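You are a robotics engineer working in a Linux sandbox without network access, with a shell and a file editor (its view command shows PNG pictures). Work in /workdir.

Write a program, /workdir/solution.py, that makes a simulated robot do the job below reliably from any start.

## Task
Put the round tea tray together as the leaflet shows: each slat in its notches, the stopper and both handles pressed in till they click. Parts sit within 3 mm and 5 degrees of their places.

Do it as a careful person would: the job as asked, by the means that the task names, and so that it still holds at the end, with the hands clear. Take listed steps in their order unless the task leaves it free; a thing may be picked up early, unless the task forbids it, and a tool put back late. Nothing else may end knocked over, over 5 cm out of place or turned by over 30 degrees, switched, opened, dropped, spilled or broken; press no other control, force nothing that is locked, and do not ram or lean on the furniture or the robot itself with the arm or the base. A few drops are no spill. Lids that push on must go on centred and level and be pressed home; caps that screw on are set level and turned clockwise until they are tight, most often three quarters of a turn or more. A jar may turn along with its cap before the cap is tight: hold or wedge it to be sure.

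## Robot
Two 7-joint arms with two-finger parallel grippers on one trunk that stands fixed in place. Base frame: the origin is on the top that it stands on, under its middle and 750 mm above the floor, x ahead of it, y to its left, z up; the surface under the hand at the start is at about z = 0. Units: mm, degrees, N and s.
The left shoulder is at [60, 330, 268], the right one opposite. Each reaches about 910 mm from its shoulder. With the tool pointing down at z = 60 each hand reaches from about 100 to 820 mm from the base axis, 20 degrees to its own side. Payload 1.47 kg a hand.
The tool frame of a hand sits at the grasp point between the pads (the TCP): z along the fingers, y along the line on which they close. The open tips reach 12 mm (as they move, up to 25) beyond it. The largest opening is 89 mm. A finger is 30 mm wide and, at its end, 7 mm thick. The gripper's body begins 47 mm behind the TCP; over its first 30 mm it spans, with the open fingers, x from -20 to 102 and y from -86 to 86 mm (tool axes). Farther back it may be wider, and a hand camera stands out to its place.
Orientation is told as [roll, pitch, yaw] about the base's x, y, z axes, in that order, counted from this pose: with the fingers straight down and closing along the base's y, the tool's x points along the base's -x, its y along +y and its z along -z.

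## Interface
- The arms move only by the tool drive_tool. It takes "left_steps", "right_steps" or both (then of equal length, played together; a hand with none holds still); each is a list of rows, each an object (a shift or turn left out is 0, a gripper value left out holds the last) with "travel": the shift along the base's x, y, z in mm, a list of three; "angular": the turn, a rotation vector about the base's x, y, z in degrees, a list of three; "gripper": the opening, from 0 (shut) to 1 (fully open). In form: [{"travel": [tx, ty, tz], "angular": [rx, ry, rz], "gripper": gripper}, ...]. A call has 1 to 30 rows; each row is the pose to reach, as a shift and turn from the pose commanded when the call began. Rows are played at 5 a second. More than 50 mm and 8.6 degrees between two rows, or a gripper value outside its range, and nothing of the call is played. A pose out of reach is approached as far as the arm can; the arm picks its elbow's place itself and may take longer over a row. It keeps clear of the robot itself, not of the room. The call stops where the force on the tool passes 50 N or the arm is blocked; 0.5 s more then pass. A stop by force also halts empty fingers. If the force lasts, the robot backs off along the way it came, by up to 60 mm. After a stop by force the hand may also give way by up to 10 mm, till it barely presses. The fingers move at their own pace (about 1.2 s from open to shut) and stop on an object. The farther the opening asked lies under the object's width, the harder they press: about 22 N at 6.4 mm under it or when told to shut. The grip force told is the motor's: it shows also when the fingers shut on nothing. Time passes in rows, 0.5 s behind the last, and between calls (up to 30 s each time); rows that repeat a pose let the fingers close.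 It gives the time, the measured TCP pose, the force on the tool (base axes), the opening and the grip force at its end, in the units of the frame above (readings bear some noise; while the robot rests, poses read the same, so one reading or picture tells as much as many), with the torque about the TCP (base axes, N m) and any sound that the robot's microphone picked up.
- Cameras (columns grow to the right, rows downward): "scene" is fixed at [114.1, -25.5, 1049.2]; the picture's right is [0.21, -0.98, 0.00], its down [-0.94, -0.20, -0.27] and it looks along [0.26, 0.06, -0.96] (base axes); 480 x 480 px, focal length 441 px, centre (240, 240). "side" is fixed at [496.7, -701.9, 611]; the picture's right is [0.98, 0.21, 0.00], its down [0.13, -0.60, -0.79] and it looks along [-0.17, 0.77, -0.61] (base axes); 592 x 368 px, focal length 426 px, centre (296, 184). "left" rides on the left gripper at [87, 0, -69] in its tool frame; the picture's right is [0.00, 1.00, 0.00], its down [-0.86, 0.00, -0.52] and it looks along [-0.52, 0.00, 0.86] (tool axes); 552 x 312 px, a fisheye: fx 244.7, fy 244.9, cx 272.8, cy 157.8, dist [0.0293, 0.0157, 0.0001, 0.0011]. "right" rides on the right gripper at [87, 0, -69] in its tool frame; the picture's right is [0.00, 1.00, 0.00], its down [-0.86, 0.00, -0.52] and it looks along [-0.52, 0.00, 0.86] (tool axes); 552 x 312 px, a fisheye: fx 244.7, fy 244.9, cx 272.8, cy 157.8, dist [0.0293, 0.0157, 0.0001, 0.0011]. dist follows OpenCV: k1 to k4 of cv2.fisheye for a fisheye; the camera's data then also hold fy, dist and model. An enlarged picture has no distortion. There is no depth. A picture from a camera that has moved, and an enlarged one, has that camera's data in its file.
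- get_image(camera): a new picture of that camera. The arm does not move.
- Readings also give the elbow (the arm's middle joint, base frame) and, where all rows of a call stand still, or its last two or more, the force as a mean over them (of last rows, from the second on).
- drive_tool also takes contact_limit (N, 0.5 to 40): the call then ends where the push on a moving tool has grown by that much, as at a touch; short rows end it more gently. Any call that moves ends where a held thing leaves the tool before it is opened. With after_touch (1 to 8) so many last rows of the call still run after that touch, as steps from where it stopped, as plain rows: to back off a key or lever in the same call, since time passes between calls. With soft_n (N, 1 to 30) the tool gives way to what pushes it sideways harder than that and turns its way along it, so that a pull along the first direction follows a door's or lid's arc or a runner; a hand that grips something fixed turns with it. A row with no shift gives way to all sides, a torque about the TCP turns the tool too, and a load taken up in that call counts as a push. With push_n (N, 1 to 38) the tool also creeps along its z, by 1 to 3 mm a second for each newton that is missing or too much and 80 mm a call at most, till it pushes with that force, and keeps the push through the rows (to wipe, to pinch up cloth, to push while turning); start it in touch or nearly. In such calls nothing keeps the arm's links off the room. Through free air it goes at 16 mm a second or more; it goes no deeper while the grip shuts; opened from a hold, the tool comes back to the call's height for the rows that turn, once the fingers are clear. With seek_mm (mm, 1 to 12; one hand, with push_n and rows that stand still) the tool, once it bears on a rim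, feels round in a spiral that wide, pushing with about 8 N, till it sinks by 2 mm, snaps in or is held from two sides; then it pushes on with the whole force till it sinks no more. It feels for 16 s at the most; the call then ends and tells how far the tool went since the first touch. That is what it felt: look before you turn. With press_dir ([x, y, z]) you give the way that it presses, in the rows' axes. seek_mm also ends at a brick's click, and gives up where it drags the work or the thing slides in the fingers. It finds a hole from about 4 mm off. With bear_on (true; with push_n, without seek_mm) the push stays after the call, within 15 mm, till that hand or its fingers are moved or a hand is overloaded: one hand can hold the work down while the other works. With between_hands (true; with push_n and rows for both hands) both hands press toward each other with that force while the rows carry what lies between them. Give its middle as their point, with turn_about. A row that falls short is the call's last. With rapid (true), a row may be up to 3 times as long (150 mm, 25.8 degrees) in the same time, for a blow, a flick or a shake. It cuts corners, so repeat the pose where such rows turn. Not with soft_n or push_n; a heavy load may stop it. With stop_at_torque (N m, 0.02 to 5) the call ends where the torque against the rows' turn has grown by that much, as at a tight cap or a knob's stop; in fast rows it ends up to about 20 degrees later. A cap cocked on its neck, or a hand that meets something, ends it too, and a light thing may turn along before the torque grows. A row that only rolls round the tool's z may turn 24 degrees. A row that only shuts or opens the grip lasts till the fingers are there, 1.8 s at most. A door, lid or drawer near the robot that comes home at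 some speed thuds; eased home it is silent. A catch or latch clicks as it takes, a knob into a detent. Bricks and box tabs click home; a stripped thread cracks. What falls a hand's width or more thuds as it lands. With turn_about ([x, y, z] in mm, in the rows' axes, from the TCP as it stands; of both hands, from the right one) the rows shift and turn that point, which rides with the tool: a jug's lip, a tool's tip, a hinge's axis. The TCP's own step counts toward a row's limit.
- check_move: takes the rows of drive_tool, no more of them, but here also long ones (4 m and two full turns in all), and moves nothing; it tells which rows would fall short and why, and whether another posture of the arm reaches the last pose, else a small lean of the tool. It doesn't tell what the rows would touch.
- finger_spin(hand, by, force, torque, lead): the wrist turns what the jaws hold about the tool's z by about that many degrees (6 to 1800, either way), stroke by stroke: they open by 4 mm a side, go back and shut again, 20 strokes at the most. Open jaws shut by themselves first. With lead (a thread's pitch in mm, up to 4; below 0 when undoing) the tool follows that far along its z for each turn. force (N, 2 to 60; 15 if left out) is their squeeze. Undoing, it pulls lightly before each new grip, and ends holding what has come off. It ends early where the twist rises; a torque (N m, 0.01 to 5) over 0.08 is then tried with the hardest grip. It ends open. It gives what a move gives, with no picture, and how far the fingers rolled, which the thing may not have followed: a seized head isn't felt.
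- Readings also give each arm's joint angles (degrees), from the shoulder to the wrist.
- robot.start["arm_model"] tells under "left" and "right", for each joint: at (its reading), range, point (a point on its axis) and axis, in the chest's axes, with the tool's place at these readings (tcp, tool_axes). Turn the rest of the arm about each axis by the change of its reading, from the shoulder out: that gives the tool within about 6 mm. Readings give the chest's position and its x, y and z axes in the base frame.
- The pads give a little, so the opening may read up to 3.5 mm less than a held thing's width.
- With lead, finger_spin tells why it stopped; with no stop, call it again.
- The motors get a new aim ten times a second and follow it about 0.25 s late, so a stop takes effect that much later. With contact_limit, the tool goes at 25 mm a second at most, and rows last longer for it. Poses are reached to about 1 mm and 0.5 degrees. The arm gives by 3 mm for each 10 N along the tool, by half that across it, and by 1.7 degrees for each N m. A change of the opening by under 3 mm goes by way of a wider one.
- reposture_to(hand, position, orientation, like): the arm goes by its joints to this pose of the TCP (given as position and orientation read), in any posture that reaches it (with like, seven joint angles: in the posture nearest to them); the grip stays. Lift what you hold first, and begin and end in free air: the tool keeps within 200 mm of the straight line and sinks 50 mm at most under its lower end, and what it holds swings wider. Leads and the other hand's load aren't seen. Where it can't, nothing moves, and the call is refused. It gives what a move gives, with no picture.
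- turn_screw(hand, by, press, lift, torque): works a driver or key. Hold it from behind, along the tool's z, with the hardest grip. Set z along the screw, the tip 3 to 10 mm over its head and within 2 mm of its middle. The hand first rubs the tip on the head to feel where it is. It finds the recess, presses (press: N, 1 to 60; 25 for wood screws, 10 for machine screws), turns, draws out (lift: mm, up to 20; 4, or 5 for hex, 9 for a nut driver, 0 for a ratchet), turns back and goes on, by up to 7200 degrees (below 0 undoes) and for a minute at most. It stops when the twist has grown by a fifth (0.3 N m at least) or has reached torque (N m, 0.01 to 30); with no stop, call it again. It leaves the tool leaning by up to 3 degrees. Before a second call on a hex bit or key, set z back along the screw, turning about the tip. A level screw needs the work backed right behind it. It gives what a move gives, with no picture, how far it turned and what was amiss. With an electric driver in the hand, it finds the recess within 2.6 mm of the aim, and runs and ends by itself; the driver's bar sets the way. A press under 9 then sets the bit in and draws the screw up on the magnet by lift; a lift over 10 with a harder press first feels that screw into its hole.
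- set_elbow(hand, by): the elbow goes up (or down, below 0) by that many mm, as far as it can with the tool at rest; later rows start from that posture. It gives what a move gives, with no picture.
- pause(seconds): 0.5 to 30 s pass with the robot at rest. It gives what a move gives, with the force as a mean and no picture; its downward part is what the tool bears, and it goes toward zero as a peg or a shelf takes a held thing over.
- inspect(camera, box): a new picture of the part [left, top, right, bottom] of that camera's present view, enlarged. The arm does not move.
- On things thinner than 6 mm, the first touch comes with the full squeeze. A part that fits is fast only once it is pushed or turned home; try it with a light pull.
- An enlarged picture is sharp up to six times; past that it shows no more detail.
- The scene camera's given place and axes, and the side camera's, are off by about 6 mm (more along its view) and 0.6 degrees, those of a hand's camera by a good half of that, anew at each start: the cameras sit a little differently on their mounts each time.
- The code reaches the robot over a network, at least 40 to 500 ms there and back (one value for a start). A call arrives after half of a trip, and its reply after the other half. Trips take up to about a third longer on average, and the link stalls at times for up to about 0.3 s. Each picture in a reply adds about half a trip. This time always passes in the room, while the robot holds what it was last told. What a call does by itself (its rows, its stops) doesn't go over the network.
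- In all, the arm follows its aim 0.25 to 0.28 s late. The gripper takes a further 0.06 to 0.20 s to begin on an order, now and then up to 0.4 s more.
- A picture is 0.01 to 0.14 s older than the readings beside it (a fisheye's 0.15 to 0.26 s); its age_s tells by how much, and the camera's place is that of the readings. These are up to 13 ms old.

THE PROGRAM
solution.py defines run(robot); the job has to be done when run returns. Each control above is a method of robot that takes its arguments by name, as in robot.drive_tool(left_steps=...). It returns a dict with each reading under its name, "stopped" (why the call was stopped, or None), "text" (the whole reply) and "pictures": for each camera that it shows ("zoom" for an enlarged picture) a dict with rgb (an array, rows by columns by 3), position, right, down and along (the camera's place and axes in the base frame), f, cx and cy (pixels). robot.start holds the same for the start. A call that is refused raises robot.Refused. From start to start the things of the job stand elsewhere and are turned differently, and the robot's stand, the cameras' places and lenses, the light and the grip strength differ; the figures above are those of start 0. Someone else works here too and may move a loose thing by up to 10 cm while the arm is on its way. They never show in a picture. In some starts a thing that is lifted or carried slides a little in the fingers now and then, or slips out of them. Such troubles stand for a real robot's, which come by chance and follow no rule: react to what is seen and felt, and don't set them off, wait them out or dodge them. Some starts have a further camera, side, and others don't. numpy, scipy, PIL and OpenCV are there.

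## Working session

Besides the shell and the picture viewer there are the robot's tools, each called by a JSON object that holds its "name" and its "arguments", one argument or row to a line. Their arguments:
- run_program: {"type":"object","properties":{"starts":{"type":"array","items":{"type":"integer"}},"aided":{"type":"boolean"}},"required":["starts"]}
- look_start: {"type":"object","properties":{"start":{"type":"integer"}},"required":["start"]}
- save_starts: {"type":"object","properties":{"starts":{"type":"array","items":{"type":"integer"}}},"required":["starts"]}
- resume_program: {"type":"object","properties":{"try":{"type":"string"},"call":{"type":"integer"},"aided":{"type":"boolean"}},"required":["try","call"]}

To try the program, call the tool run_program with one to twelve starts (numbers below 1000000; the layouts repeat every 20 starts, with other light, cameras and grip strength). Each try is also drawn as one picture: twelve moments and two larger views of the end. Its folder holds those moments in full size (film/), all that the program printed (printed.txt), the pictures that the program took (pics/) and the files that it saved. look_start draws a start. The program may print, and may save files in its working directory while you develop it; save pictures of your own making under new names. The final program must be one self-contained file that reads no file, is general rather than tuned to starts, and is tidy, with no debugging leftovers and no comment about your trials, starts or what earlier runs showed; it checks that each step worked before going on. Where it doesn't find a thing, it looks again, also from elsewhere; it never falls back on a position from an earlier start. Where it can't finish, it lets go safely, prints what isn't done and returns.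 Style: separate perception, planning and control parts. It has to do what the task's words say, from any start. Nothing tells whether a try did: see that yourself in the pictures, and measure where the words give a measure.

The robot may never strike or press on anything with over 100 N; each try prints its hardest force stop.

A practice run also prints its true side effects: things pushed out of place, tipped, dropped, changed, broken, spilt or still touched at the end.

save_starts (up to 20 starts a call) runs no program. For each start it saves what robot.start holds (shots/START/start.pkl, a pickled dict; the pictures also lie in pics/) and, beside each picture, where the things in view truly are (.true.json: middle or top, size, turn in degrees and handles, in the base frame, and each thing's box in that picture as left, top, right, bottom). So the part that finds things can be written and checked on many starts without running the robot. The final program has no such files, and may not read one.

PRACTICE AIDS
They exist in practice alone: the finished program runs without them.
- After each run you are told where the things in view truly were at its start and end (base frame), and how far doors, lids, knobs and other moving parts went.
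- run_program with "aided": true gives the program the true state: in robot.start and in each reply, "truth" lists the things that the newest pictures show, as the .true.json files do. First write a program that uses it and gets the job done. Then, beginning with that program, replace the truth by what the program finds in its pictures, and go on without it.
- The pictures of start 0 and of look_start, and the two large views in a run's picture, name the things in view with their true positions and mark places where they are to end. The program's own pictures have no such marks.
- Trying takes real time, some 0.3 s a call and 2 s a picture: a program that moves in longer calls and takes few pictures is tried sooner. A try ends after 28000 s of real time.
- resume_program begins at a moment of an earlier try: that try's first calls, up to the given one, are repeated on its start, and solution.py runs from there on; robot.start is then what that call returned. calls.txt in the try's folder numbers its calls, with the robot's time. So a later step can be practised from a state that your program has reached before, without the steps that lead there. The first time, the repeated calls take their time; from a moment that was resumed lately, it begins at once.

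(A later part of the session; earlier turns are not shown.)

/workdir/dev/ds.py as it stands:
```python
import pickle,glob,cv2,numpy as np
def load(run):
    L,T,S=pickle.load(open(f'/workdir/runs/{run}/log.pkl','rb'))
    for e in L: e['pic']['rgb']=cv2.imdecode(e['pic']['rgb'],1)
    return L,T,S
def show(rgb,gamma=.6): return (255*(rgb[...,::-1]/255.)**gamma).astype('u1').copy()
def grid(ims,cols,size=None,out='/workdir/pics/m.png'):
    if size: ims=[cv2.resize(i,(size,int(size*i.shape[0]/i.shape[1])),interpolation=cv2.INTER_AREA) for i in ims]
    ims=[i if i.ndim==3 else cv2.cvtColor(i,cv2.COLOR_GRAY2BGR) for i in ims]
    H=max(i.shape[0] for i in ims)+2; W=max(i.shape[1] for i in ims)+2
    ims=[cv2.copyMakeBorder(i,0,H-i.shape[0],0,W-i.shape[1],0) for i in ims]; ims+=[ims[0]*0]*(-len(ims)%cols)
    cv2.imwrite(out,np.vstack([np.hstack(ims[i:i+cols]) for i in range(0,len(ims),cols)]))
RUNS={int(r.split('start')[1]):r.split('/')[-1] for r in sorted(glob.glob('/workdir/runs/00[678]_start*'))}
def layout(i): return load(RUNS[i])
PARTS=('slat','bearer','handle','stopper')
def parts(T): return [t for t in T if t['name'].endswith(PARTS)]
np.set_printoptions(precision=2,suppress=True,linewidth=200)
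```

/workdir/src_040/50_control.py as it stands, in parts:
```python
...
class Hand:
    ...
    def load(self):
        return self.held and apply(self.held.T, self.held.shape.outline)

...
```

```bash
cd /workdir; python - <<'E'
import cv2,numpy as np
ims=[cv2.imread(f'runs/040_start848/pics/{n:03d}_zoom.png') for n in (73,75,80,83,87,90,92,98)]
ims=[cv2.resize(i,(400,int(400*i.shape[0]/i.shape[1]))) for i in ims]
h=max(i.shape[0] for i in ims); ims=[np.pad(i,((0,h-i.shape[0]),(0,0),(0,0))) for i in ims]
cv2.imwrite('/tmp/a.png',np.clip(np.vstack([np.hstack(ims[:4]),np.hstack(ims[4:])])*1.4,0,255).astype(np.uint8))
E
cat src/50_control.py
```

```text
# ======================================================================
# Control: the two hands
# ======================================================================

class Link:
    """The robot, with its newest readings."""

    def __init__(self, robot):
        self.robot, self.readings = robot, robot.start
        self.on_snap = None     # is told whether a snap fit closed or popped open, and where the tools were

    def call(self, name, **arguments):
        try:
            reply = getattr(self.robot, name)(**arguments)
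        except self.robot.Refused as refusal:
            raise Blocked(f"{name} was refused: {refusal}") from None
        if "left_position" in reply:
            self.readings = reply
        for sound in re.findall("snap|click|pop", str(reply.get("heard"))):
            self.on_snap(sound != "pop", np.array([self.readings["left_position"], self.readings["right_position"]]))
        return reply


@dataclass
class Held:
    shape: Shape
    T: np.ndarray       # the part in the tool's frame
    width: float
    setbacks: int = 0

    def roll_over(self):
        """Notes that a slat is held across its height rather than its width, or the other way round."""
        self.T, self.width = self.T @ spin(90 * X), round(self.shape.size[1:].sum() - self.width)


class Hand:
    """One arm with its gripper and its camera.

    Each move ends a little off its aim, anew each time. So moves are reckoned from the aim,
    which the rows of drive_tool count from, and not from the measured pose."""

    GIVE = np.array([0.15, 0.15, 0.3])      # mm for each N, along the tool's axes

    def __init__(self, link, side):
        self.link, self.side = link, side
        self.arm = Arm(side, link.robot.start)
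        self.lens = link.robot.start["pictures"][side]
        self.camera_error, self.held = np.zeros(6), None
        self.aim = self.T

    def _read(self, name):
        return np.array(self.link.readings[f"{self.side}_{name}"], float)

    @property
    def T(self):
        turn = Rotation.from_euler("xyz", self._read("orientation"), degrees=True)
        return pose(self._read("position"), turn.as_matrix() @ TOOL_DOWN)

    @property
    def q(self):
        return self._read("joint angles")

    @property
    def force(self):
        return self._read("wrist_force")

    @property
    def opening(self):
        return float(self._read("opening"))

    @property
    def load(self):
        return self.held and apply(self.held.T, self.held.shape.outline)

    @property
    def part(self):
        return Fit(self.T @ self.held.T, self.held.shape)

    @property
    def boxes(self):
        return gripper_boxes(self.opening).at(self.T)

    def _arrive(self, aim):
        """Notes the aim after a move and tells that it was reached, unless the readings speak against it."""
        unloaded = self.T @ pose(-self.GIVE * (self.force @ self.T[:3, :3]))
        distance, angle = gap(aim, unloaded)
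        self.aim = aim if distance < 3 and angle < 2 else unloaded
        return distance < 4 and angle < 3

    def _drive(self, rows, **options):
        return self.link.call("drive_tool", **{f"{self.side}_steps": rows}, **options)

    def _rows(self, T, pace, rest):
        shift, turn = T[:3, 3] - self.aim[:3, 3], rotvec(T[:3, :3] @ self.aim[:3, :3].T)
        count = min(int(max(np.linalg.norm(shift) / pace, np.linalg.norm(turn) / 7)) + 1, 30 - rest)
        shares = np.minimum(np.arange(1, count + rest + 1) / count, 1)
        return [{"travel": (share * shift).tolist(), "angular": (share * turn).tolist()} for share in shares]

    def can_reach(self, T):
        """Whether the robot, which keeps clear of its own body, would take the tool straight to T."""
        reply = self.link.call("check_move", **{f"{self.side}_steps": self._rows(T, 15, 0)})
        return f"{self.side} hand would fall short" not in reply

    def line(self, T, pace=30.0, rest=1, **options):
        """Moves the tool straight to T, at most pace mm in a row; tells whether it was stopped short."""
        shift, stopped = T[:3, 3] - self.aim[:3, 3], self._drive(self._rows(T, pace, rest), **options)["stopped"]
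        share = (self.T[:3, 3] - self.aim[:3, 3]) @ shift / max(shift @ shift, 1e-6) if stopped else 1
        arrived = self._arrive(blend(self.aim, T, np.clip(share, 0, 1)))
        return bool(stopped) or not arrived

    def feel(self, T, pace, limit, rest=1):
        """Moves straight to T but stops where the force has grown by limit; tells whether it did."""
        return self.line(T, pace, rest, contact_limit=limit)

    def seek(self):
        """Presses down and feels round in a spiral for a hole."""
        self._drive([{}] * 3, push_n=9, seek_mm=4, press_dir=[0, 0, -1])
        self._arrive(self.T)

    def wipe(self, way):
        """Moves a level way while pressing down lightly."""
        self._drive([{"travel": (share * way).tolist()} for share in np.linspace(0, 1, 12)],
                    push_n=4, press_dir=[0, 0, -1])
        self._arrive(self.T)

    def burdened(self):
        """Whether more than a part hangs on the tool."""
        if self.force[2] < -0.9:
            self.link.call("pause", seconds=1.5)
        return self.force[2] < -1.3

    def touched(self):
        """Points on what a finger has come down on; the torque under a light push tells which finger it is."""
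        T, tip = self.T, tip_reach(self.opening)
        self.line(backed(self.aim, -2.2), 1, rest=5)
        force, torque = self.force @ T[:3, :3], 1000 * self._read("wrist_torque") @ T[:3, :3]
        inner, outer = np.copysign(self.opening / 2 + np.array([2, 12]), -torque[0] - tip * force[1])
        return Boxes([-HALF_FINGER, HALF_FINGER, inner, outer, tip, tip], T).surface(0.7)

    def open_to(self, opening):
        self._drive([{"gripper": float(np.clip(opening / FULL_OPENING, 0, 1))}] * 2)

    def hop(self, q):
        """Goes by the joints to posture q; tells whether it got there."""
        T = self.arm.tool(q)[0]
        reply = self.link.call("reposture_to", hand=self.side, position=T[:3, 3].tolist(),
                               orientation=roll_pitch_yaw(T[:3, :3] @ TOOL_DOWN), like=q.tolist())
        self._arrive(T)
        if "force" in str(reply["stopped"]):
            skin = apply(self.T, gripper_skin(round(self.opening)))
            raise Bumped(np.minimum(skin, (np.inf, np.inf, self.T[2, 3] + 30)))
        return not reply["stopped"] and np.abs(self.q - q).max() < 25

    def travel(self, space, q):
        """Goes to posture q along a clear route."""
        route = space.route(self.q, q)
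        if route is None:
            raise Blocked(f"no clear way for the {self.side} hand")
        try:
            for stop in route:
                arrived = self.hop(stop)
                self.check_hold()
                if not arrived:
                    raise Blocked(f"the {self.side} hand was held up")
        except Blocked:
            self.arm.barred = np.vstack([self.arm.barred, q])
            raise

    def check_hold(self):
        """Makes sure that the fingers still stand as they did on the held part."""
        if self.held and not -3.5 < self.opening - self.held.width < 2.5:
            self.open_to(0)
            if self.opening < 3:
                self.held, shape = None, self.held.shape
                raise Dropped(shape)
            self.held.width = self.opening
            raise Misheld("it has turned in the fingers")

    def close_on(self, shape, grip, T):
        """Shuts the fingers on a part that lies as a grip at tool pose T expects it."""
        self.open_to(0)
        if abs(self.opening - grip.width) > 2.4:
            raise Setback("the fingers did not close on it as they should")
        self.held = Held(shape, shifted(inv(grip.T), apply(inv(self.T), T[:3, 3]) * (1, 0, 1)), grip.width)
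        if shape.kind == "slat" and (self.opening < 13.5 if grip.width == 14 else self.opening > 14):
            self.held.roll_over()

    def let_go(self, spare):
        """Opens the fingers by spare mm and draws them back off the part."""
        self.open_to(self.opening + spare)
        self.held = None
        self.feel(backed(self.aim, 25), 6, 6)

    def pixels(self, points):
        """Where points show in the hand camera's fisheye picture."""
        seen = apply(inv(nudged(self.T @ CAMERA_MOUNT, self.camera_error)), points)
        off = np.maximum(np.hypot(seen[:, 0], seen[:, 1]), 1e-9)
        angle = np.arctan2(off, seen[:, 2])
        bent = angle * (1 + sum(k * angle ** (2 * n + 2) for n, k in enumerate(self.lens["dist"])))
        return (self.lens["cx"], self.lens["cy"]) + seen[:, :2] * (bent / off)[:, None] * self.lens["f"]

    def look(self, points=None, shields=()):
        """An enlarged picture that takes in the points, or else the middle of the view."""
        rows, columns = self.lens["rgb"].shape[:2]
        low, high = np.array([(columns - rows) / 2, 0]), np.array([(columns + rows) / 2, rows])
        if points is not None:
            pixels = self.pixels(points)
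            low = np.clip(pixels.min(0), (low[0] - 50, 0), (high[0], rows - 50))
            high = np.clip(pixels.max(0), low + 50, (high[0] + 50, rows))
        picture = self.link.call("inspect", camera=self.side, box=[int(v) for v in (*low, *high)])["pictures"]["zoom"]
        told = pose(picture["position"], frame_from(x=picture["right"], z=picture["along"]))
        return View(picture, blend(told, self.T @ CAMERA_MOUNT, 0.5), self, [self.boxes, *shields])
```

View /tmp/a.png

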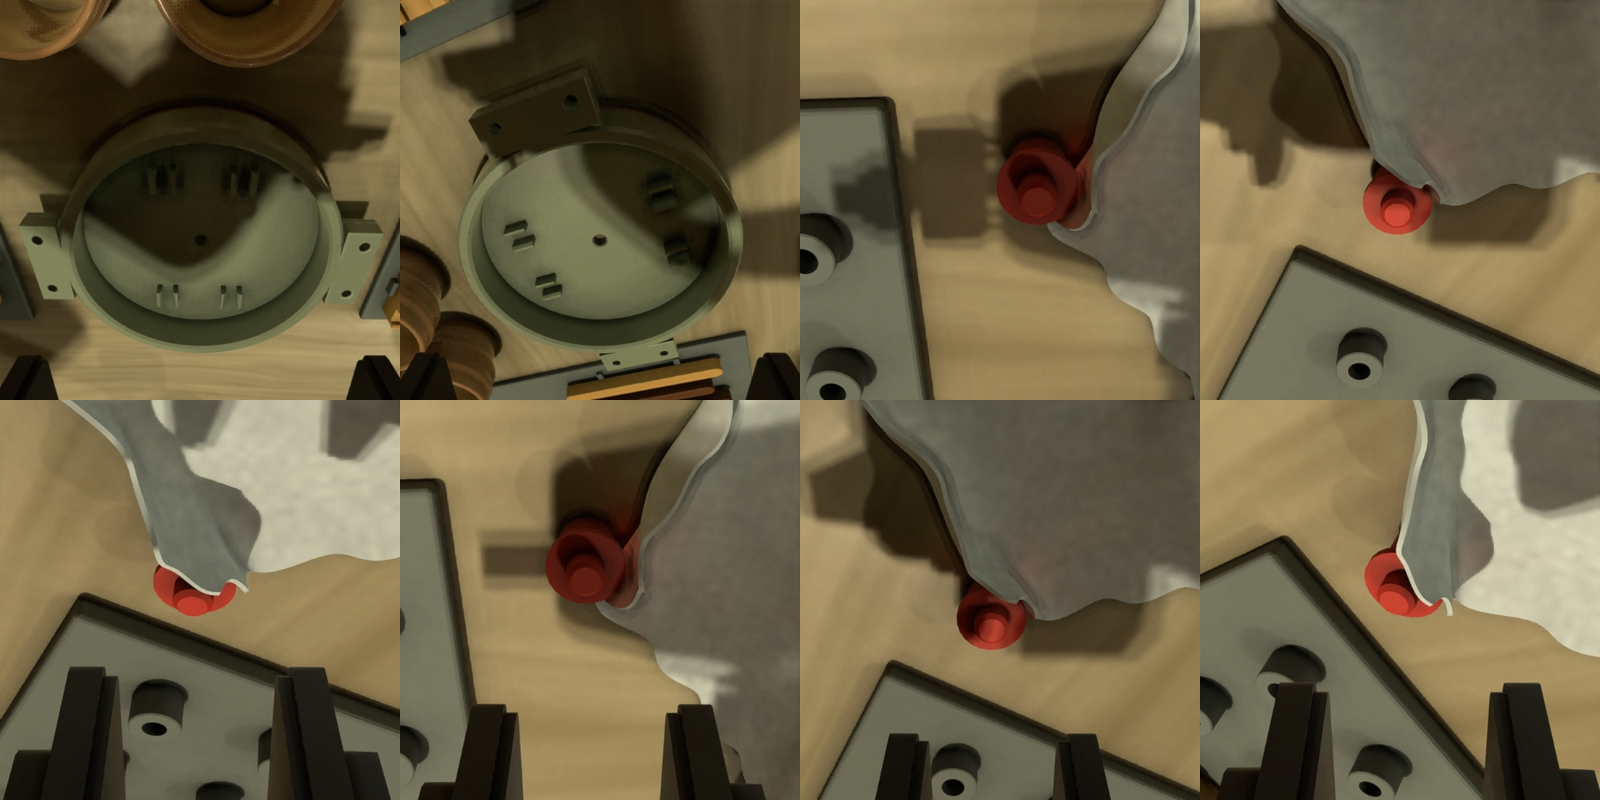

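```bash
cd /workdir; for d in runs/*_start*; do s=${d##*start}; if [ $((s%20)) = 8 ]; then echo -n "$d: "; tr '\n' ';' < $d/printed.txt | cut -c1-200; echo; fi; done; for f in shots/*/pics/*scene*.true.json; do s=$(echo $f | cut -d/ -f2); if [ $((s%20)) = 8 ]; then python - $f <<'E'
import json,sys
d=json.load(open(sys.argv[1])); d=d if isinstance(d,list) else list(d.values())[0]
print(sys.argv[1],[(t.get('name'),t.get('middle'),t.get('size')) for t in d if 'stopper' in str(t.get('name')) or 'cloth' in str(t.get('name'))])
E
fi; done; grep -n "^def \|^class " src/30_perception.py; grep -n "def grey_things" -A28 src/30_perception.py; grep -n "def clutter_map" -A25 src/30_perception.py
```

```text
runs/007_start8: survey 46.1 105.18284797668457;tub ([302.0, 0.0, 21.0], -90.0) [0. 0.];12 parts;part reposture_to was refused: it found no way there; nothing moved;end 218.7 441.6331193447113 7.153325267 64;

runs/021_start308: stopper: it slipped out of the fingers;stopper: it was not found;stopper: it was not found;stopper: it was not found;stopper: it was not found;stopper: it was not found;stopper: it was not found;stopp

runs/023_start408: The tray is put together.;calls 428 real 1511 cpu 118;

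runs/026_start508: handle: it met something above its place;handle: it cannot be fitted from this grip;The tray is put together.;calls 488 real 1540 cpu 43;

runs/027_start508: {'stopped': 'stopped (left hand): the arm was blocked (forearm on something outside); the commanded pose is now the measured one', 'clock': 630.9, 'left_position': [474.0, 141.6, 366.2], 'left_orienta

runs/028_start608: handle: it cannot be fitted from this grip;The tray is put together.;leant: 0 calls 465 real 1200 cpu 39;

runs/033_start708: Stopped: not enough values to unpack (expected 2, got 0);Not fitted: stopper, bearer, bearer, longest dark slat, long pale slat, long pale slat, short dark slat, short dark slat, short pale slat, shor

runs/034_start728: longest dark slat: it slipped out of the fingers;handle: it cannot be fitted from this grip;The tray is put together.;leant: 0 calls 511 real 1213 cpu 49;

runs/037_start788: short pale slat: it met something above its place;The tray is put together.;leant: 0 calls 478 real 1337 cpu 48;

runs/039_start828: short pale slat: the fingers did not close on it as they should;handle: it cannot be fitted from this grip;The tray is put together.;leant: 0 calls 488 real 1266 cpu 59;

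runs/040_start848: stopper: it seems to have moved;stopper: it has turned in the fingers;stopper: it was not found;stopper: it was not found;stopper: it was not found;Not fitted: stopper, bearer, bearer, longest dark sl

5:class View:
52:class Plan:
83:def clutter_map(views):
94:def grey_things(views):
113:def tall_points(views, floor=48.0):
146:def solid_points(points, least=120):
158:class Fit:
183:def common_move(steps, pixels, normals):
197:def find_steps(view, pixels, normals, weights, reach, together):
224:def fit_edges(edges, T, views, weights, reaches, freedom, axes=None, calibrate=False):
272:def tub_lines():
285:def tub_edges(T, view, camera, covers=()):
302:def measure_tub(T, views, covers=(), rough=False, turn=10.0, calibrate=False):
309:def spot_tub(views):
330:def silhouette(T, view, camera, shape, covers=()):
359:def fit_part(shape, T, views, reaches, rise=20.0, freedom=None, axes=None, covers=()):
370:def colour_agrees(fit, views, slack=0.0):
383:def best_views(views, point, count):
394:def best_fit(shape, guesses, views, reaches, keep=3, solids=(), **options):
405:def measure_part(rough, views, covers, shapes, solids=()):
426:def measure_held(shape, guess, tool, width, views):
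436:def check_held(shape, guess, tool, view):
441:def measure_fitted(shape, T, views, covers):
448:def likely_poses(shape, plan, mark, level):
475:def overlap(fit, other):
481:def share_out(fits, wanted):
495:def spot_parts(views, wanted, sought, solids=(), level=16.0):
94:def grey_things(views):
95-    """Points over what is greyer than the wooden table: the low boards, and the cloth, which is lighter and higher.
96-    Glare looks grey too, but not from all sides."""
97-    plan, warmths, lights = Plan(views, 8), [], []
98-    for log, seen in plan.layers:
99-        for values, weights in ((warmths, tint(1, 1)), (lights, LIGHT)):
100-            value = cv2.blur(log @ weights, (3, 3))
101-            values.append(np.where(seen, value - np.median(value[seen]), -9))
102-    lightest = np.max(lights, 0)
103-    warmth = np.where(np.array(lights) > lightest - 0.5, warmths, -9).max(0)
104-    grey = ndimage.binary_opening((warmth < -0.15) & (lightest > -9), iterations=2)
105-    labels, heights = ndimage.label(ndimage.binary_closing(grey, iterations=2))[0], np.zeros(grey.shape)
106-    for label in np.flatnonzero(np.bincount(labels.ravel()) > 400)[1:]:
107-        region = labels == label
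108-        table = np.percentile(lightest[ndimage.binary_dilation(region, iterations=20) & ~region], 65)
109-        heights[region] = CLOTH_HEIGHT if np.median(lightest[region]) > table + 0.14 else BOARD_HEIGHT
110-    return np.column_stack([plan.points[heights > 0, :2], heights[heights > 0]])
111-
112-
113-def tall_points(views, floor=48.0):
114-    """Points on things taller than the parts, by a plane sweep through nearby pictures."""
115-    def texture(view):
116-        small = cv2.resize(view.log, None, fx=0.5, fy=0.5, interpolation=cv2.INTER_AREA)
117-        detail = small - cv2.GaussianBlur(small, (0, 0), 2.5)
118-        return np.dstack([detail @ LIGHT, view.open_mask()[::2, ::2]])
119-
120-    main, eye = views[0], views[0].T[:3, 3]
121-    (own, seen), others = np.moveaxis(texture(main), 2, 0), [(view, texture(view)) for view in views[1:]]
122-    rays = main.rays(2 * np.moveaxis(np.indices(own.shape)[::-1], 0, -1) + 0.5)
83:def clutter_map(views):
84-    """A function that tells how much detail the table shows at some points; bare table has least."""
85-    def detail(log, _):
86-        return np.abs(cv2.GaussianBlur(log, (0, 0), 0.8) - cv2.GaussianBlur(log, (0, 0), 3)).max(2)
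87-
88-    plan = Plan(views, 0, cell=2.5)
89-    amount = plan.fuse(detail)
90-    amount = cv2.blur(np.where(amount > 0, amount, amount.max() / 4), (17, 17))
91-    return lambda points: ndimage.map_coordinates(amount, plan.cells(points).T, order=0, cval=1).mean()
92-
93-
94-def grey_things(views):
95-    """Points over what is greyer than the wooden table: the low boards, and the cloth, which is lighter and higher.
96-    Glare looks grey too, but not from all sides."""
97-    plan, warmths, lights = Plan(views, 8), [], []
98-    for log, seen in plan.layers:
99-        for values, weights in ((warmths, tint(1, 1)), (lights, LIGHT)):
100-            value = cv2.blur(log @ weights, (3, 3))
101-            values.append(np.where(seen, value - np.median(value[seen]), -9))
102-    lightest = np.max(lights, 0)
103-    warmth = np.where(np.array(lights) > lightest - 0.5, warmths, -9).max(0)
104-    grey = ndimage.binary_opening((warmth < -0.15) & (lightest > -9), iterations=2)
105-    labels, heights = ndimage.label(ndimage.binary_closing(grey, iterations=2))[0], np.zeros(grey.shape)
106-    for label in np.flatnonzero(np.bincount(labels.ravel()) > 400)[1:]:
107-        region = labels == label
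108-        table = np.percentile(lightest[ndimage.binary_dilation(region, iterations=20) & ~region], 65)Traceback (most recent call last):
  File "<stdin>", line 3, in <module>
TypeError: 'float' object is not iterable
Traceback (most recent call last):
  File "<stdin>", line 3, in <module>
TypeError: 'float' object is not iterable
Traceback (most recent call last):
  File "<stdin>", line 3, in <module>
TypeError: 'float' object is not iterable
Traceback (most recent call last):
  File "<stdin>", line 3, in <module>
TypeError: 'float' object is not iterable
```

```bash
cd /workdir; cat dev/rv.py; cat dev/hooks.py; sed -n 1,135p src/30_perception.py
```

```text
from env import *
def runview(run,n):
    raw,T,side,err,shields,tool,held=pickle.load(open(f'/workdir/runs/{run}/v/{n}.pkl','rb'))
    h=FakeHand(side); h.camera_error=err
    p=dict(raw); p['rgb']=cv2.imdecode(raw['rgb'],1)
    v=View(p,T,h,[Boxes(l,t) for l,t in shields]); v.rgb=p['rgb']; v.tool=tool; v.held=held; v.n=n; return v
def fits(run):
    out=[]; f=open(f'/workdir/runs/{run}/fits.pkl','rb')
    try:
        while True: out.append(pickle.load(f))
    except EOFError: return out
def dots(v,px,size=500,cols=None):
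    im=np.ascontiguousarray(np.clip(255*(v.rgb[...,::-1]/np.percentile(v.rgb,99.5))**0.7,0,255).astype(np.uint8))
    for k,P in enumerate(px):
        for u in P: cv2.circle(im,tuple(int(round(x*8)) for x in u),9,[(0,0,255),(255,0,0),(0,255,0)][k],-1,cv2.LINE_AA,3)
    s=size/max(im.shape[:2]); im=cv2.resize(im,None,fx=s,fy=s,interpolation=cv2.INTER_AREA); t=np.zeros((size,size,3),np.uint8); t[:im.shape[0],:im.shape[1]]=im[:size,:size]
    cv2.putText(t,str(v.n),(4,16),0,.5,(0,255,255),1); return t
def mont(ims,n=3,fn='/tmp/a.png'):
    ims=list(ims); ims+=[np.zeros_like(ims[0])]*(-len(ims)%n); cv2.imwrite(fn,np.vstack([np.hstack(ims[k:k+n]) for k in range(0,len(ims),n)]))
def state(run,n):
    d=pickle.load(open(f'/workdir/runs/{run}/state_{n}.pkl','rb')); i=int(run.split('start')[1])%20
    S=layout(i)[2]; arms=[Arm(s,S) for s in('right','left')]; b=Bench(arms,[np.array(S[s+'_joint angles']) for s in('right','left')])
    for k,v in d['bench'].items(): setattr(b,k,v)
    by={p.shape.name:p.shape for p in leaflet()}
    b.loose=[Fit(T,by[n],s) for n,T,s in d['loose']]; b.fitted=dict(zip(b.places,d['fitted'])); b.bound(); return b,arms
def full_state(run,n):
    b,arms=state(run,n); log=open(f'/workdir/runs/{run}/log.txt').read()
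    ov=[runview(run,int(k)) for k in re.search(r'spot_parts \[([\d, ]+)\]',log).group(1).split(',')]
    b.clutter,b.greys=clutter_map(ov),grey_things(ov); return b,arms
def lastfit(run,name,view):
    return [f for f in fits(run) if f[0]==name and view in f[1]][0]
def why(b,arms,f,place,rolls=(0,),limit=40,widths=None,only=(0,1)):
    P=Planner(b,f)
    for arm in [arms[k] for k in only]:
        ground=P.ground.plus([column(f.T[:2,3],60,max(f.cloud[:,2].min()-1.5,0))],2); k=0
        for T,grip,o in P._holds(arm,f):
            if o<grip.width+8.9 or (widths and grip.width not in widths) or round(gap(T,f.T@grip.T)[1]) not in rolls: continue
            k+=1
            if k>limit: break
            sp,cl=Space(arm,P.air,o),Space(arm,ground,o)
            hover=backed(T,max((64-apply(T,sp.skin)[:,2].min())/-T[2,2],45)); Q=arm.postures(hover)
            ok=sp.posture(hover,4,then=[T,*P.lifting(T,f)]) is not None
            print(round(arm.shoulder[1]),grip.width,round(grip.cost,1),grip.T[:3,3].round(),'z',T[:3,2].round(2),'x',T[:3,0].round(1),'room %.1f'%cl.hand_room(T),'hover %.0f'%sp.hand_room(hover),len(Q),len(Q) and sp.clearances(Q).min(1).max().round(),ok,
                  ok and ('fits' if grip.fits and P.fits_in(arm,place,grip) else 'pass' if any(P.passings(arm,arms[arm is arms[0]],place,inv(grip.T),grip.width)) else '-'))
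import time, pickle, traceback, os
_T0=time.time(); _LOG=open('log.txt','w'); _N=[0]; _VIEWS=[]; _CALLS=[0]
np.set_printoptions(precision=2,suppress=True,linewidth=200)
def log(*a): print(*a,file=_LOG,flush=True)
def _pose(T): return f"{T[:3,3].round(1)} yaw {heading(T[:,0]):.1f} pitch {np.degrees(np.arcsin(T[2,0])):.1f} roll {np.degrees(np.arctan2(T[2,1],T[2,2])):.1f}"
_call=Link.call
_CPU=[0]
def _logged(self,name,**k):
    _c0=self.readings['clock']; _q0=self.readings.get(str(k.get('hand'))+'_joint angles'); _cpu=time.process_time()-_CPU[0]; _CPU[0]=time.process_time()
    try: r=_call(self,name,**k)
    except Setback as e: log('   REFUSED',name,e,k.get('hand'),np.round(k.get('position',0)),np.round(k.get('like',0)),self.readings['left_joint angles'],self.readings['right_joint angles']); raise
    _CALLS[0]+=1
    s=k.get('hand') or k.get('camera') or ('left' if 'left_steps' in k else 'right'); R=self.readings
    opts={a:b for a,b in k.items() if a not in('left_steps','right_steps','hand','position','orientation','like','camera','press_dir')}
    rows=k.get(s+'_steps'); extra={a:b for a,b in r.items() if not a.startswith(('left','right','chest','stopped in')) and 'times; it' not in a and a not in('pictures','text','truth','clock','stopped')}
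    log(f"  #{_CALLS[0]} t={R['clock']:.0f} {name[:5]} {s[0]}",(len(rows),np.round(rows[-1].get('travel',()),1),rows[0].get('gripper','')) if rows else '',opts or '',*(('->',R[s+'_position'],'F',R[s+'_wrist_force'],*(('T',R[s+'_wrist_torque']) if rows and len(rows) in(8,9) and not opts else ()),'o',R[s+'_opening'],'g',R[s+'_gripper_force']) if name!='inspect' else ()),(r.get('stopped') or '').replace('the force on the tool changed by as much as was asked','TOUCH').split('; the commanded')[0].replace('stopped in ','').replace(f'({s} hand)',''),extra or '')
    if name=='reposture_to':
        dq=np.abs(np.array(R[s+'_joint angles'])-k['like']).max(); took=R['clock']-_c0
        log('      Q',s[0],np.round(_q0).astype(int),np.round(k['like']).astype(int),'dev %.0f'%dq,np.round(R[s+'_joint angles']).astype(int) if dq>8 else '','took %.1f cpu %.1f'%(took,_cpu),'other',np.round(R[('left' if s=='right' else 'right')+'_joint angles']).astype(int))
    if r.get('stopped') and 'as much as was asked' not in r['stopped']: log('      TEXT',' | '.join(l for l in r['text'].split('\n') if not l.startswith(('left_','right_','chest','clock')))[:500])
    return r
Link.call=_logged
_vinit=View.__init__
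def _vi(self,picture,T,hand,shields):
    _vinit(self,picture,T,hand,shields); self.rgb=picture['rgb']; self.n=_CALLS[0]
    self.raw=dict(f=picture['f'],cx=picture['cx'],cy=picture['cy'],rgb=cv2.imencode('.png',picture['rgb'])[1])
    os.makedirs('v',exist_ok=True)
    pickle.dump((self.raw,T,hand.side,hand.camera_error,[(s.limits,s.T) for s in shields],hand.T,hand.held and (hand.held.shape.name,hand.held.T,hand.held.width)),open(f'v/{self.n}.pkl','wb'))
View.__init__=_vi
def _fitlog(name):
    f=globals()[name]
    def g(*a,**k):
        t=time.process_time(); r=f(*a,**k)
        views=[v for x in list(a)+list(k.values()) if isinstance(x,list) for v in x if isinstance(v,View)]
        for x in (r if isinstance(r,list) else [r]):
            log(f' {name}',[v.n for v in views],*((x.shape.name if x.shape else '',_pose(x.T),'s %.2f l %.0f'%(x.support,x.length)) if isinstance(x,Fit) else (x if x is None else _pose(x),)),'%.1fs'%(time.process_time()-t))
            if isinstance(x,Fit) and name!='spot_parts': pickle.dump((name,[v.n for v in views],x.shape and x.shape.name,x.T),_FITS); _FITS.flush()
        return r
    globals()[name]=g
_FITS=open('fits.pkl','wb')
for _n in('measure_tub','measure_part','measure_held','check_held','measure_fitted','spot_parts','spot_tub'): _fitlog(_n)
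_fit_part=fit_part
def fit_part(*a,**k):
    r=_fit_part(*a,**k)
    caller=traceback.extract_stack(limit=2)[0].name
    if caller not in('<genexpr>','attempt','best_fit','check_held','<listcomp>'):
        log(' fit in',caller,[v.n for v in a[2]],r.shape.name,_pose(r.T),'s %.2f l %.0f'%(r.support,r.length),'from',_pose(a[1])); pickle.dump((caller,[v.n for v in a[2]],r.shape.name,r.T),_FITS); _FITS.flush()
    return r
def _wrap(cls,name):
    f=getattr(cls,name)
    def g(self,*a,**k):
        d=[x.side if isinstance(x,Hand) else x.shape.name+str(x.T[:3,3].round(1)) if isinstance(x,(Place,Fit)) else f'T {_pose(x.T)} grip {x.grip and (x.grip.width,x.grip.cost,x.grip.T[:3,3].round(1))}' if isinstance(x,Reach) else _pose(x) if isinstance(x,np.ndarray) and x.shape==(4,4) else '' for x in a]
        log(f'== {name}',*d,f'[real {time.time()-_T0:.0f} cpu {time.process_time():.0f}]')
        if name=='fill': pickle.dump(dict(bench={a:b for a,b in vars(self.bench).items() if a in('tall','margin','tub','side')},loose=[(x.shape.name,x.T,x.support) for x in self.bench.loose],fitted=[T for T in self.bench.fitted.values()],cam=[h.camera_error for h in self.hands]),open(f'state_{_CALLS[0]}.pkl','wb'))
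        try: r=f(self,*a,**k)
        except Setback as e: log('   SETBACK',name,type(e).__name__,e); raise
        except Exception: log(traceback.format_exc()); raise
        if name=='examine': log('   held',_pose(a[0].held.T),a[0].held.width)
        return r
    setattr(cls,name,g)
for _n in('prepare','calibrate','find_tub','find_part','pick','grasp','examine','pass_over','line_up','insert','confirm','recover','fill','secure','make_room','work_free','put_down','review','true_up','slide','survey','finish','spot_on_tray','fetch'):
    if hasattr(Fitter,_n): _wrap(Fitter,_n)
_run=run
def run(robot):
    try: _run(robot)
    except Exception: log(traceback.format_exc()); print(traceback.format_exc()[-600:])
    print('leant:',open('log.txt').read().count('TEXT the'),end=' ')
    print('calls',_CALLS[0],'real %.0f cpu %.0f'%(time.time()-_T0,time.process_time()))
# ======================================================================
# Perception: pictures, tall things, the tub and the parts
# ======================================================================

class View:
    """An enlarged picture of a hand camera, with the grippers that may cover things in it."""

    def __init__(self, picture, T, hand, shields):
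        self.mounted, self.hand, self.shields = T, hand, shields
        self.f, self.centre = picture["f"], np.array([picture["cx"], picture["cy"]]) - 0.5
        self.log = np.log(cv2.GaussianBlur(picture["rgb"].astype(np.float32), (0, 0), 0.7) + 6)
        self.size = np.array(self.log.shape[1::-1])

    @property
    def T(self):
        return nudged(self.mounted, self.hand.camera_error)

    def project(self, points, T=None):
        """Pixels of the points, and the mm that a pixel spans there."""
        seen = apply(inv(self.T if T is None else T), points)
        scale = np.maximum(seen[..., 2], 1) / self.f
        return self.centre + seen[..., :2] / scale[..., None], scale

    def rays(self, pixels):
        return np.concatenate([(pixels - self.centre) / self.f, np.ones_like(pixels[..., :1])], -1) @ self.T[:3, :3].T

    def sample(self, pixels, image=None):
        pixels = pixels.astype(np.float32)
        return cv2.remap(self.log if image is None else image, pixels[..., 0], pixels[..., 1], cv2.INTER_LINEAR,
                         borderMode=cv2.BORDER_REPLICATE)

    def open_mask(self):
        """The pixels that no gripper covers."""
        mask = np.ones(self.size[::-1], np.uint8)
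        for shield in self.shields:
            for corners in shield.corners():
                cut = np.linspace(corners[:, None], corners[None], 9).reshape(-1, 3)
                pixels, scale = self.project(cut)
                pixels = pixels[scale * self.f > 20]
                if len(pixels) > 2:
                    cv2.fillConvexPoly(mask, cv2.convexHull(pixels.astype(np.int32)), 0)
        mask[[0, -1]] = mask[:, [0, -1]] = 0
        return cv2.erode(mask, np.ones((15, 15), np.uint8))

    def shows(self, points, pixels):
        shown = ((pixels > 4) & (pixels < self.size - 5)).all(1)
        for shield in self.shields:
            shown &= ~shield.hides(points, self.T[:3, 3], 0.3)
        return shown


class Plan:
    """A level grid over the table, on which pictures are laid."""

    def __init__(self, views, height, cell=2.0):
        feet = np.array([view.T[:2, 3] for view in views])
        self.corner, self.cell = np.maximum(feet.min(0) - 380, (60, -700)), cell
        counts = (np.minimum(feet.max(0) + 300, (720, 700)) - self.corner) / cell
        self.points = self.place(np.moveaxis(np.indices(counts.astype(int)), 0, -1), height)
        self.layers = []
        for view in views:
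            pixels = view.project(self.points)[0]
            self.layers.append((view.sample(pixels), view.sample(pixels, view.open_mask()) > 0))

    def place(self, cells, height):
        cells = np.asarray(cells, float)
        return np.concatenate([self.corner + self.cell * cells, np.full_like(cells[..., :1], height)], -1)

    def cells(self, points):
        return (points[..., :2] - self.corner) / self.cell

    def fuse(self, measure):
        """Mean of a measure over the pictures, where the better lit ones count more."""
        total, weight = 0.0, 1e-6
        for log, seen in self.layers:
            if seen.any():
                light = log @ LIGHT
                share = seen * np.exp(2 * cv2.blur(light - np.median(light[seen]), (9, 9)))
                total, weight = total + share * measure(log, seen), weight + share
        return (total / weight).astype(np.float32)


def clutter_map(views):
    """A function that tells how much detail the table shows at some points; bare table has least."""
    def detail(log, _):
        return np.abs(cv2.GaussianBlur(log, (0, 0), 0.8) - cv2.GaussianBlur(log, (0, 0), 3)).max(2)

    plan = Plan(views, 0, cell=2.5)
    amount = plan.fuse(detail)
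    amount = cv2.blur(np.where(amount > 0, amount, amount.max() / 4), (17, 17))
    return lambda points: ndimage.map_coordinates(amount, plan.cells(points).T, order=0, cval=1).mean()


def grey_things(views):
    """Points over what is greyer than the wooden table: the low boards, and the cloth, which is lighter and higher.
    Glare looks grey too, but not from all sides."""
    plan, warmths, lights = Plan(views, 8), [], []
    for log, seen in plan.layers:
        for values, weights in ((warmths, tint(1, 1)), (lights, LIGHT)):
            value = cv2.blur(log @ weights, (3, 3))
            values.append(np.where(seen, value - np.median(value[seen]), -9))
    lightest = np.max(lights, 0)
    warmth = np.where(np.array(lights) > lightest - 0.5, warmths, -9).max(0)
    grey = ndimage.binary_opening((warmth < -0.15) & (lightest > -9), iterations=2)
    labels, heights = ndimage.label(ndimage.binary_closing(grey, iterations=2))[0], np.zeros(grey.shape)
    for label in np.flatnonzero(np.bincount(labels.ravel()) > 400)[1:]:
        region = labels == label
        table = np.percentile(lightest[ndimage.binary_dilation(region, iterations=20) & ~region], 65)
        heights[region] = CLOTH_HEIGHT if np.median(lightest[region]) > table + 0.14 else BOARD_HEIGHT
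    return np.column_stack([plan.points[heights > 0, :2], heights[heights > 0]])


def tall_points(views, floor=48.0):
    """Points on things taller than the parts, by a plane sweep through nearby pictures."""
    def texture(view):
        small = cv2.resize(view.log, None, fx=0.5, fy=0.5, interpolation=cv2.INTER_AREA)
        detail = small - cv2.GaussianBlur(small, (0, 0), 2.5)
        return np.dstack([detail @ LIGHT, view.open_mask()[::2, ::2]])

    main, eye = views[0], views[0].T[:3, 3]
    (own, seen), others = np.moveaxis(texture(main), 2, 0), [(view, texture(view)) for view in views[1:]]
    rays = main.rays(2 * np.moveaxis(np.indices(own.shape)[::-1], 0, -1) + 0.5)
    heights = eye[2] - 1 / np.linspace(1 / (eye[2] + 150), 1 / (eye[2] - 310), 90)
    frame = np.array([(0, 0), (0, 99), (99, 99), (99, 0)])
    energy, costs = cv2.blur(own * own, (7, 7)), []
    for height in heights:
        corners = rays[frame[:, 1], frame[:, 0]]
        corners = eye + corners * (height - eye[2]) / corners[:, 2:]
        worst = 0
        for view, image in others:
            warp = cv2.getPerspectiveTransform(np.float32(view.project(corners)[0] - 0.5) / 2, np.float32(frame))
            theirs, covered = np.moveaxis(cv2.warpPerspective(image, warp, own.shape[::-1]), 2, 0)
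            cost = cv2.blur((own - theirs) ** 2, (7, 7)) / (energy + cv2.blur(theirs * theirs, (7, 7)) + 1e-4)
            worst = np.maximum(worst, np.where(covered > 0.99, cost, -1 if height < floor and height > -10 else 1))
        costs.append(worst)
```

```bash
cd /workdir; for r in 023_start408 026_start508 028_start608 034_start728 037_start788 039_start828; do echo $r; grep -a "measure_part.*stopper" runs/$r/log.txt | head -2 | cut -c1-150; grep -a -m1 "== grasp" runs/$r/log.txt | cut -c1-200; done; cat dev/env.py; grep -n "CLOTH_HEIGHT" src/*; python - <<'E'
import json,glob
for f in sorted(glob.glob('shots/*/pics/*.true.json')):
    s=int(f.split('/')[1])
    if 'scene' in f or s%20==8:
        d=json.load(open(f)); d=[v for v in d.values() if isinstance(v,list) and v and isinstance(v[0],dict)] if isinstance(d,dict) else [d]
        for t in (d[0] if d else []):
            if 'cloth' in str(t.get('name')) and (s<20 or s%20==8): print(f,{k:v for k,v in t.items() if k!='box'})
E
```

```text
023_start408
 measure_part [66, 68] stopper [ 389.5 -340.6   11.3] yaw -0.4 pitch 2.7 roll 179.9 s 0.73 l 66 1.0s
== grasp right T [ 388.  -340.5   41.8] yaw -0.4 pitch 2.7 roll 179.9 grip (9, 1.0, array([  0. ,   0. , -30.6])) stopper[ 389.5 -340.6   11.3]   [real 301 cpu 38]
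026_start508
 measure_part [67, 69] stopper [ 389.6 -340.7   11.2] yaw 5.6 pitch 1.4 roll -178.9 s 0.81 l 65 0.2s
== grasp right T [ 388.9 -341.4   41.8] yaw 5.6 pitch 1.4 roll -178.9 grip (9, 1.0, array([  0. ,   0. , -30.6])) stopper[ 389.6 -340.7   11.2]   [real 235 cpu 12]
028_start608
 measure_part [66, 68] stopper [ 388.5 -340.5   11.1] yaw 2.4 pitch 1.3 roll -179.5 s 0.75 l 65 0.3s
== grasp right T [ 387.8 -340.8   41.7] yaw 2.4 pitch 1.3 roll -179.5 grip (9, 1.0, array([  0. ,   0. , -30.6])) stopper[ 388.5 -340.5   11.1]   [real 168 cpu 12]
034_start728
 measure_part [65, 67] stopper [ 389.8 -340.2   11.5] yaw 0.8 pitch 1.1 roll -179.8 s 0.84 l 65 0.3s
== grasp right T [ 389.2 -340.3   42.1] yaw 0.8 pitch 1.1 roll -179.8 grip (9, 1.0, array([  0. ,   0. , -30.6])) stopper[ 389.8 -340.2   11.5]   [real 150 cpu 12]
037_start788
 measure_part [66, 68] stopper [ 389.2 -340.8   11.5] yaw 1.8 pitch 1.1 roll -179.6 s 0.76 l 65 0.4s
== grasp right T [ 388.6 -341.    42.1] yaw 1.8 pitch 1.1 roll -179.6 grip (9, 1.0, array([  0. ,   0. , -30.6])) stopper[ 389.2 -340.8   11.5]   [real 193 cpu 14]
039_start828
 measure_part [66, 68] stopper [ 389.4 -341.1   11.2] yaw 1.1 pitch 2.1 roll -179.8 s 0.73 l 65 0.3s
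== grasp right T [ 388.3 -341.2   41.8] yaw 1.1 pitch 2.1 roll -179.8 grip (9, 1.0, array([  0. ,   0. , -30.6])) stopper[ 389.4 -341.1   11.2]   [real 172 cpu 15]
import sys,time; sys.path.insert(0,'/workdir/dev')
from ds import *
for f in ['00_head','10_geometry','20_shapes','30_perception','40_planning','45_bench']: exec(compile(open(__import__('os').environ.get('SRC','/workdir/src')+f'/{f}.py').read(),f,'exec'))
cv2.setNumThreads(1)
class FakeHand:
    def __init__(s,side): s.side=side; s.camera_error=np.zeros(6)
def toolT(r,s): return pose(r[s+'_position'],Rotation.from_euler('xyz',r[s+'_orientation'],degrees=True).as_matrix()@TOOL_DOWN)
def mkview(e,H,mode='mix',S=None):
    p=e['pic']; s=e['side']; C=pose(p['position'],frame_from(x=p['right'],z=p['along'])); Tt=toolT(e['read'],s)
    if mode=='tcp': C=Tt@CAMERA_MOUNT
    if mode=='mix': C=blend(C,Tt@CAMERA_MOUNT,.5)
    if mode=='fk': C=Arm(s,S).tool(np.array(e['read'][s+'_joint angles']))[0]@CAMERA_MOUNT
    v=View(p,C,H[s],[gripper_boxes(e['read'][s+'_opening']).at(Tt)]); v.rgb=p['rgb']; v.e=e; return v
def shift_of(T):
    return np.array([t for t in T if t['name']=='electric kettle'][0]['centre'][:2])-(511,-140)
def hands(): return {s:FakeHand(s) for s in('left','right')}
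import os
def calibrated(i,cache=True):
    L,T,S=layout(i); H=hands(); fn=f'/workdir/dev/cal_{i}.pkl'
    if cache and os.path.exists(fn): e,tub=pickle.load(open(fn,'rb'))
    else:
        T0=spot_tub([mkview(e,H) for e in L if e['tag']=='survey' and e['k']==0]); e={}
        for s in H:
            f=measure_tub(T0,[mkview(e,H) for e in L if e['tag']=='tub' and e['side']==s],rough=True,calibrate=True); e[s]=f.mount; tub=f.T
            print(i,s,round(f.support,2),f.T[:2,3]-shift_of(T)-(302,0),end=' ')
        print(); pickle.dump((e,tub),open(fn,'wb'))
    for s in H: H[s].camera_error=e[s]
    return L,T,S,H,tub
def shape_of(name):
    return {'red drain stopper':STOPPER,'notched bearer':BEARER,'brass handle':HANDLE}.get(name) or [s for s in SLATS if s.name==name][0]
def overlay(v,fits,size=None,crop=True):
    im=show(v.rgb); U=[]
    for f,c in zip(fits,[(0,0,255),(255,255,0),(0,255,0)]*9):
        px=silhouette(f.T,v,v.T,f.shape)[1]; U.append(px)
        for u in px: cv2.circle(im,tuple(int(round(x*8)) for x in u),5,c,-1,cv2.LINE_AA,3)
    return im
def describe(f):
    T=f.T; return f"{T[:3,3].round(1)} yaw {heading(T[:,0]):.1f} tilt {angle_between(T[:3,2],Z):.1f} s {f.support:.2f} l {f.length:.0f}"
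src/20_shapes.py:197:BOARD_HEIGHT, CLOTH_HEIGHT = 7.5, 17.0
src/30_perception.py:109:        heights[region] = CLOTH_HEIGHT if np.median(lightest[region]) > table + 0.14 else BOARD_HEIGHT
```

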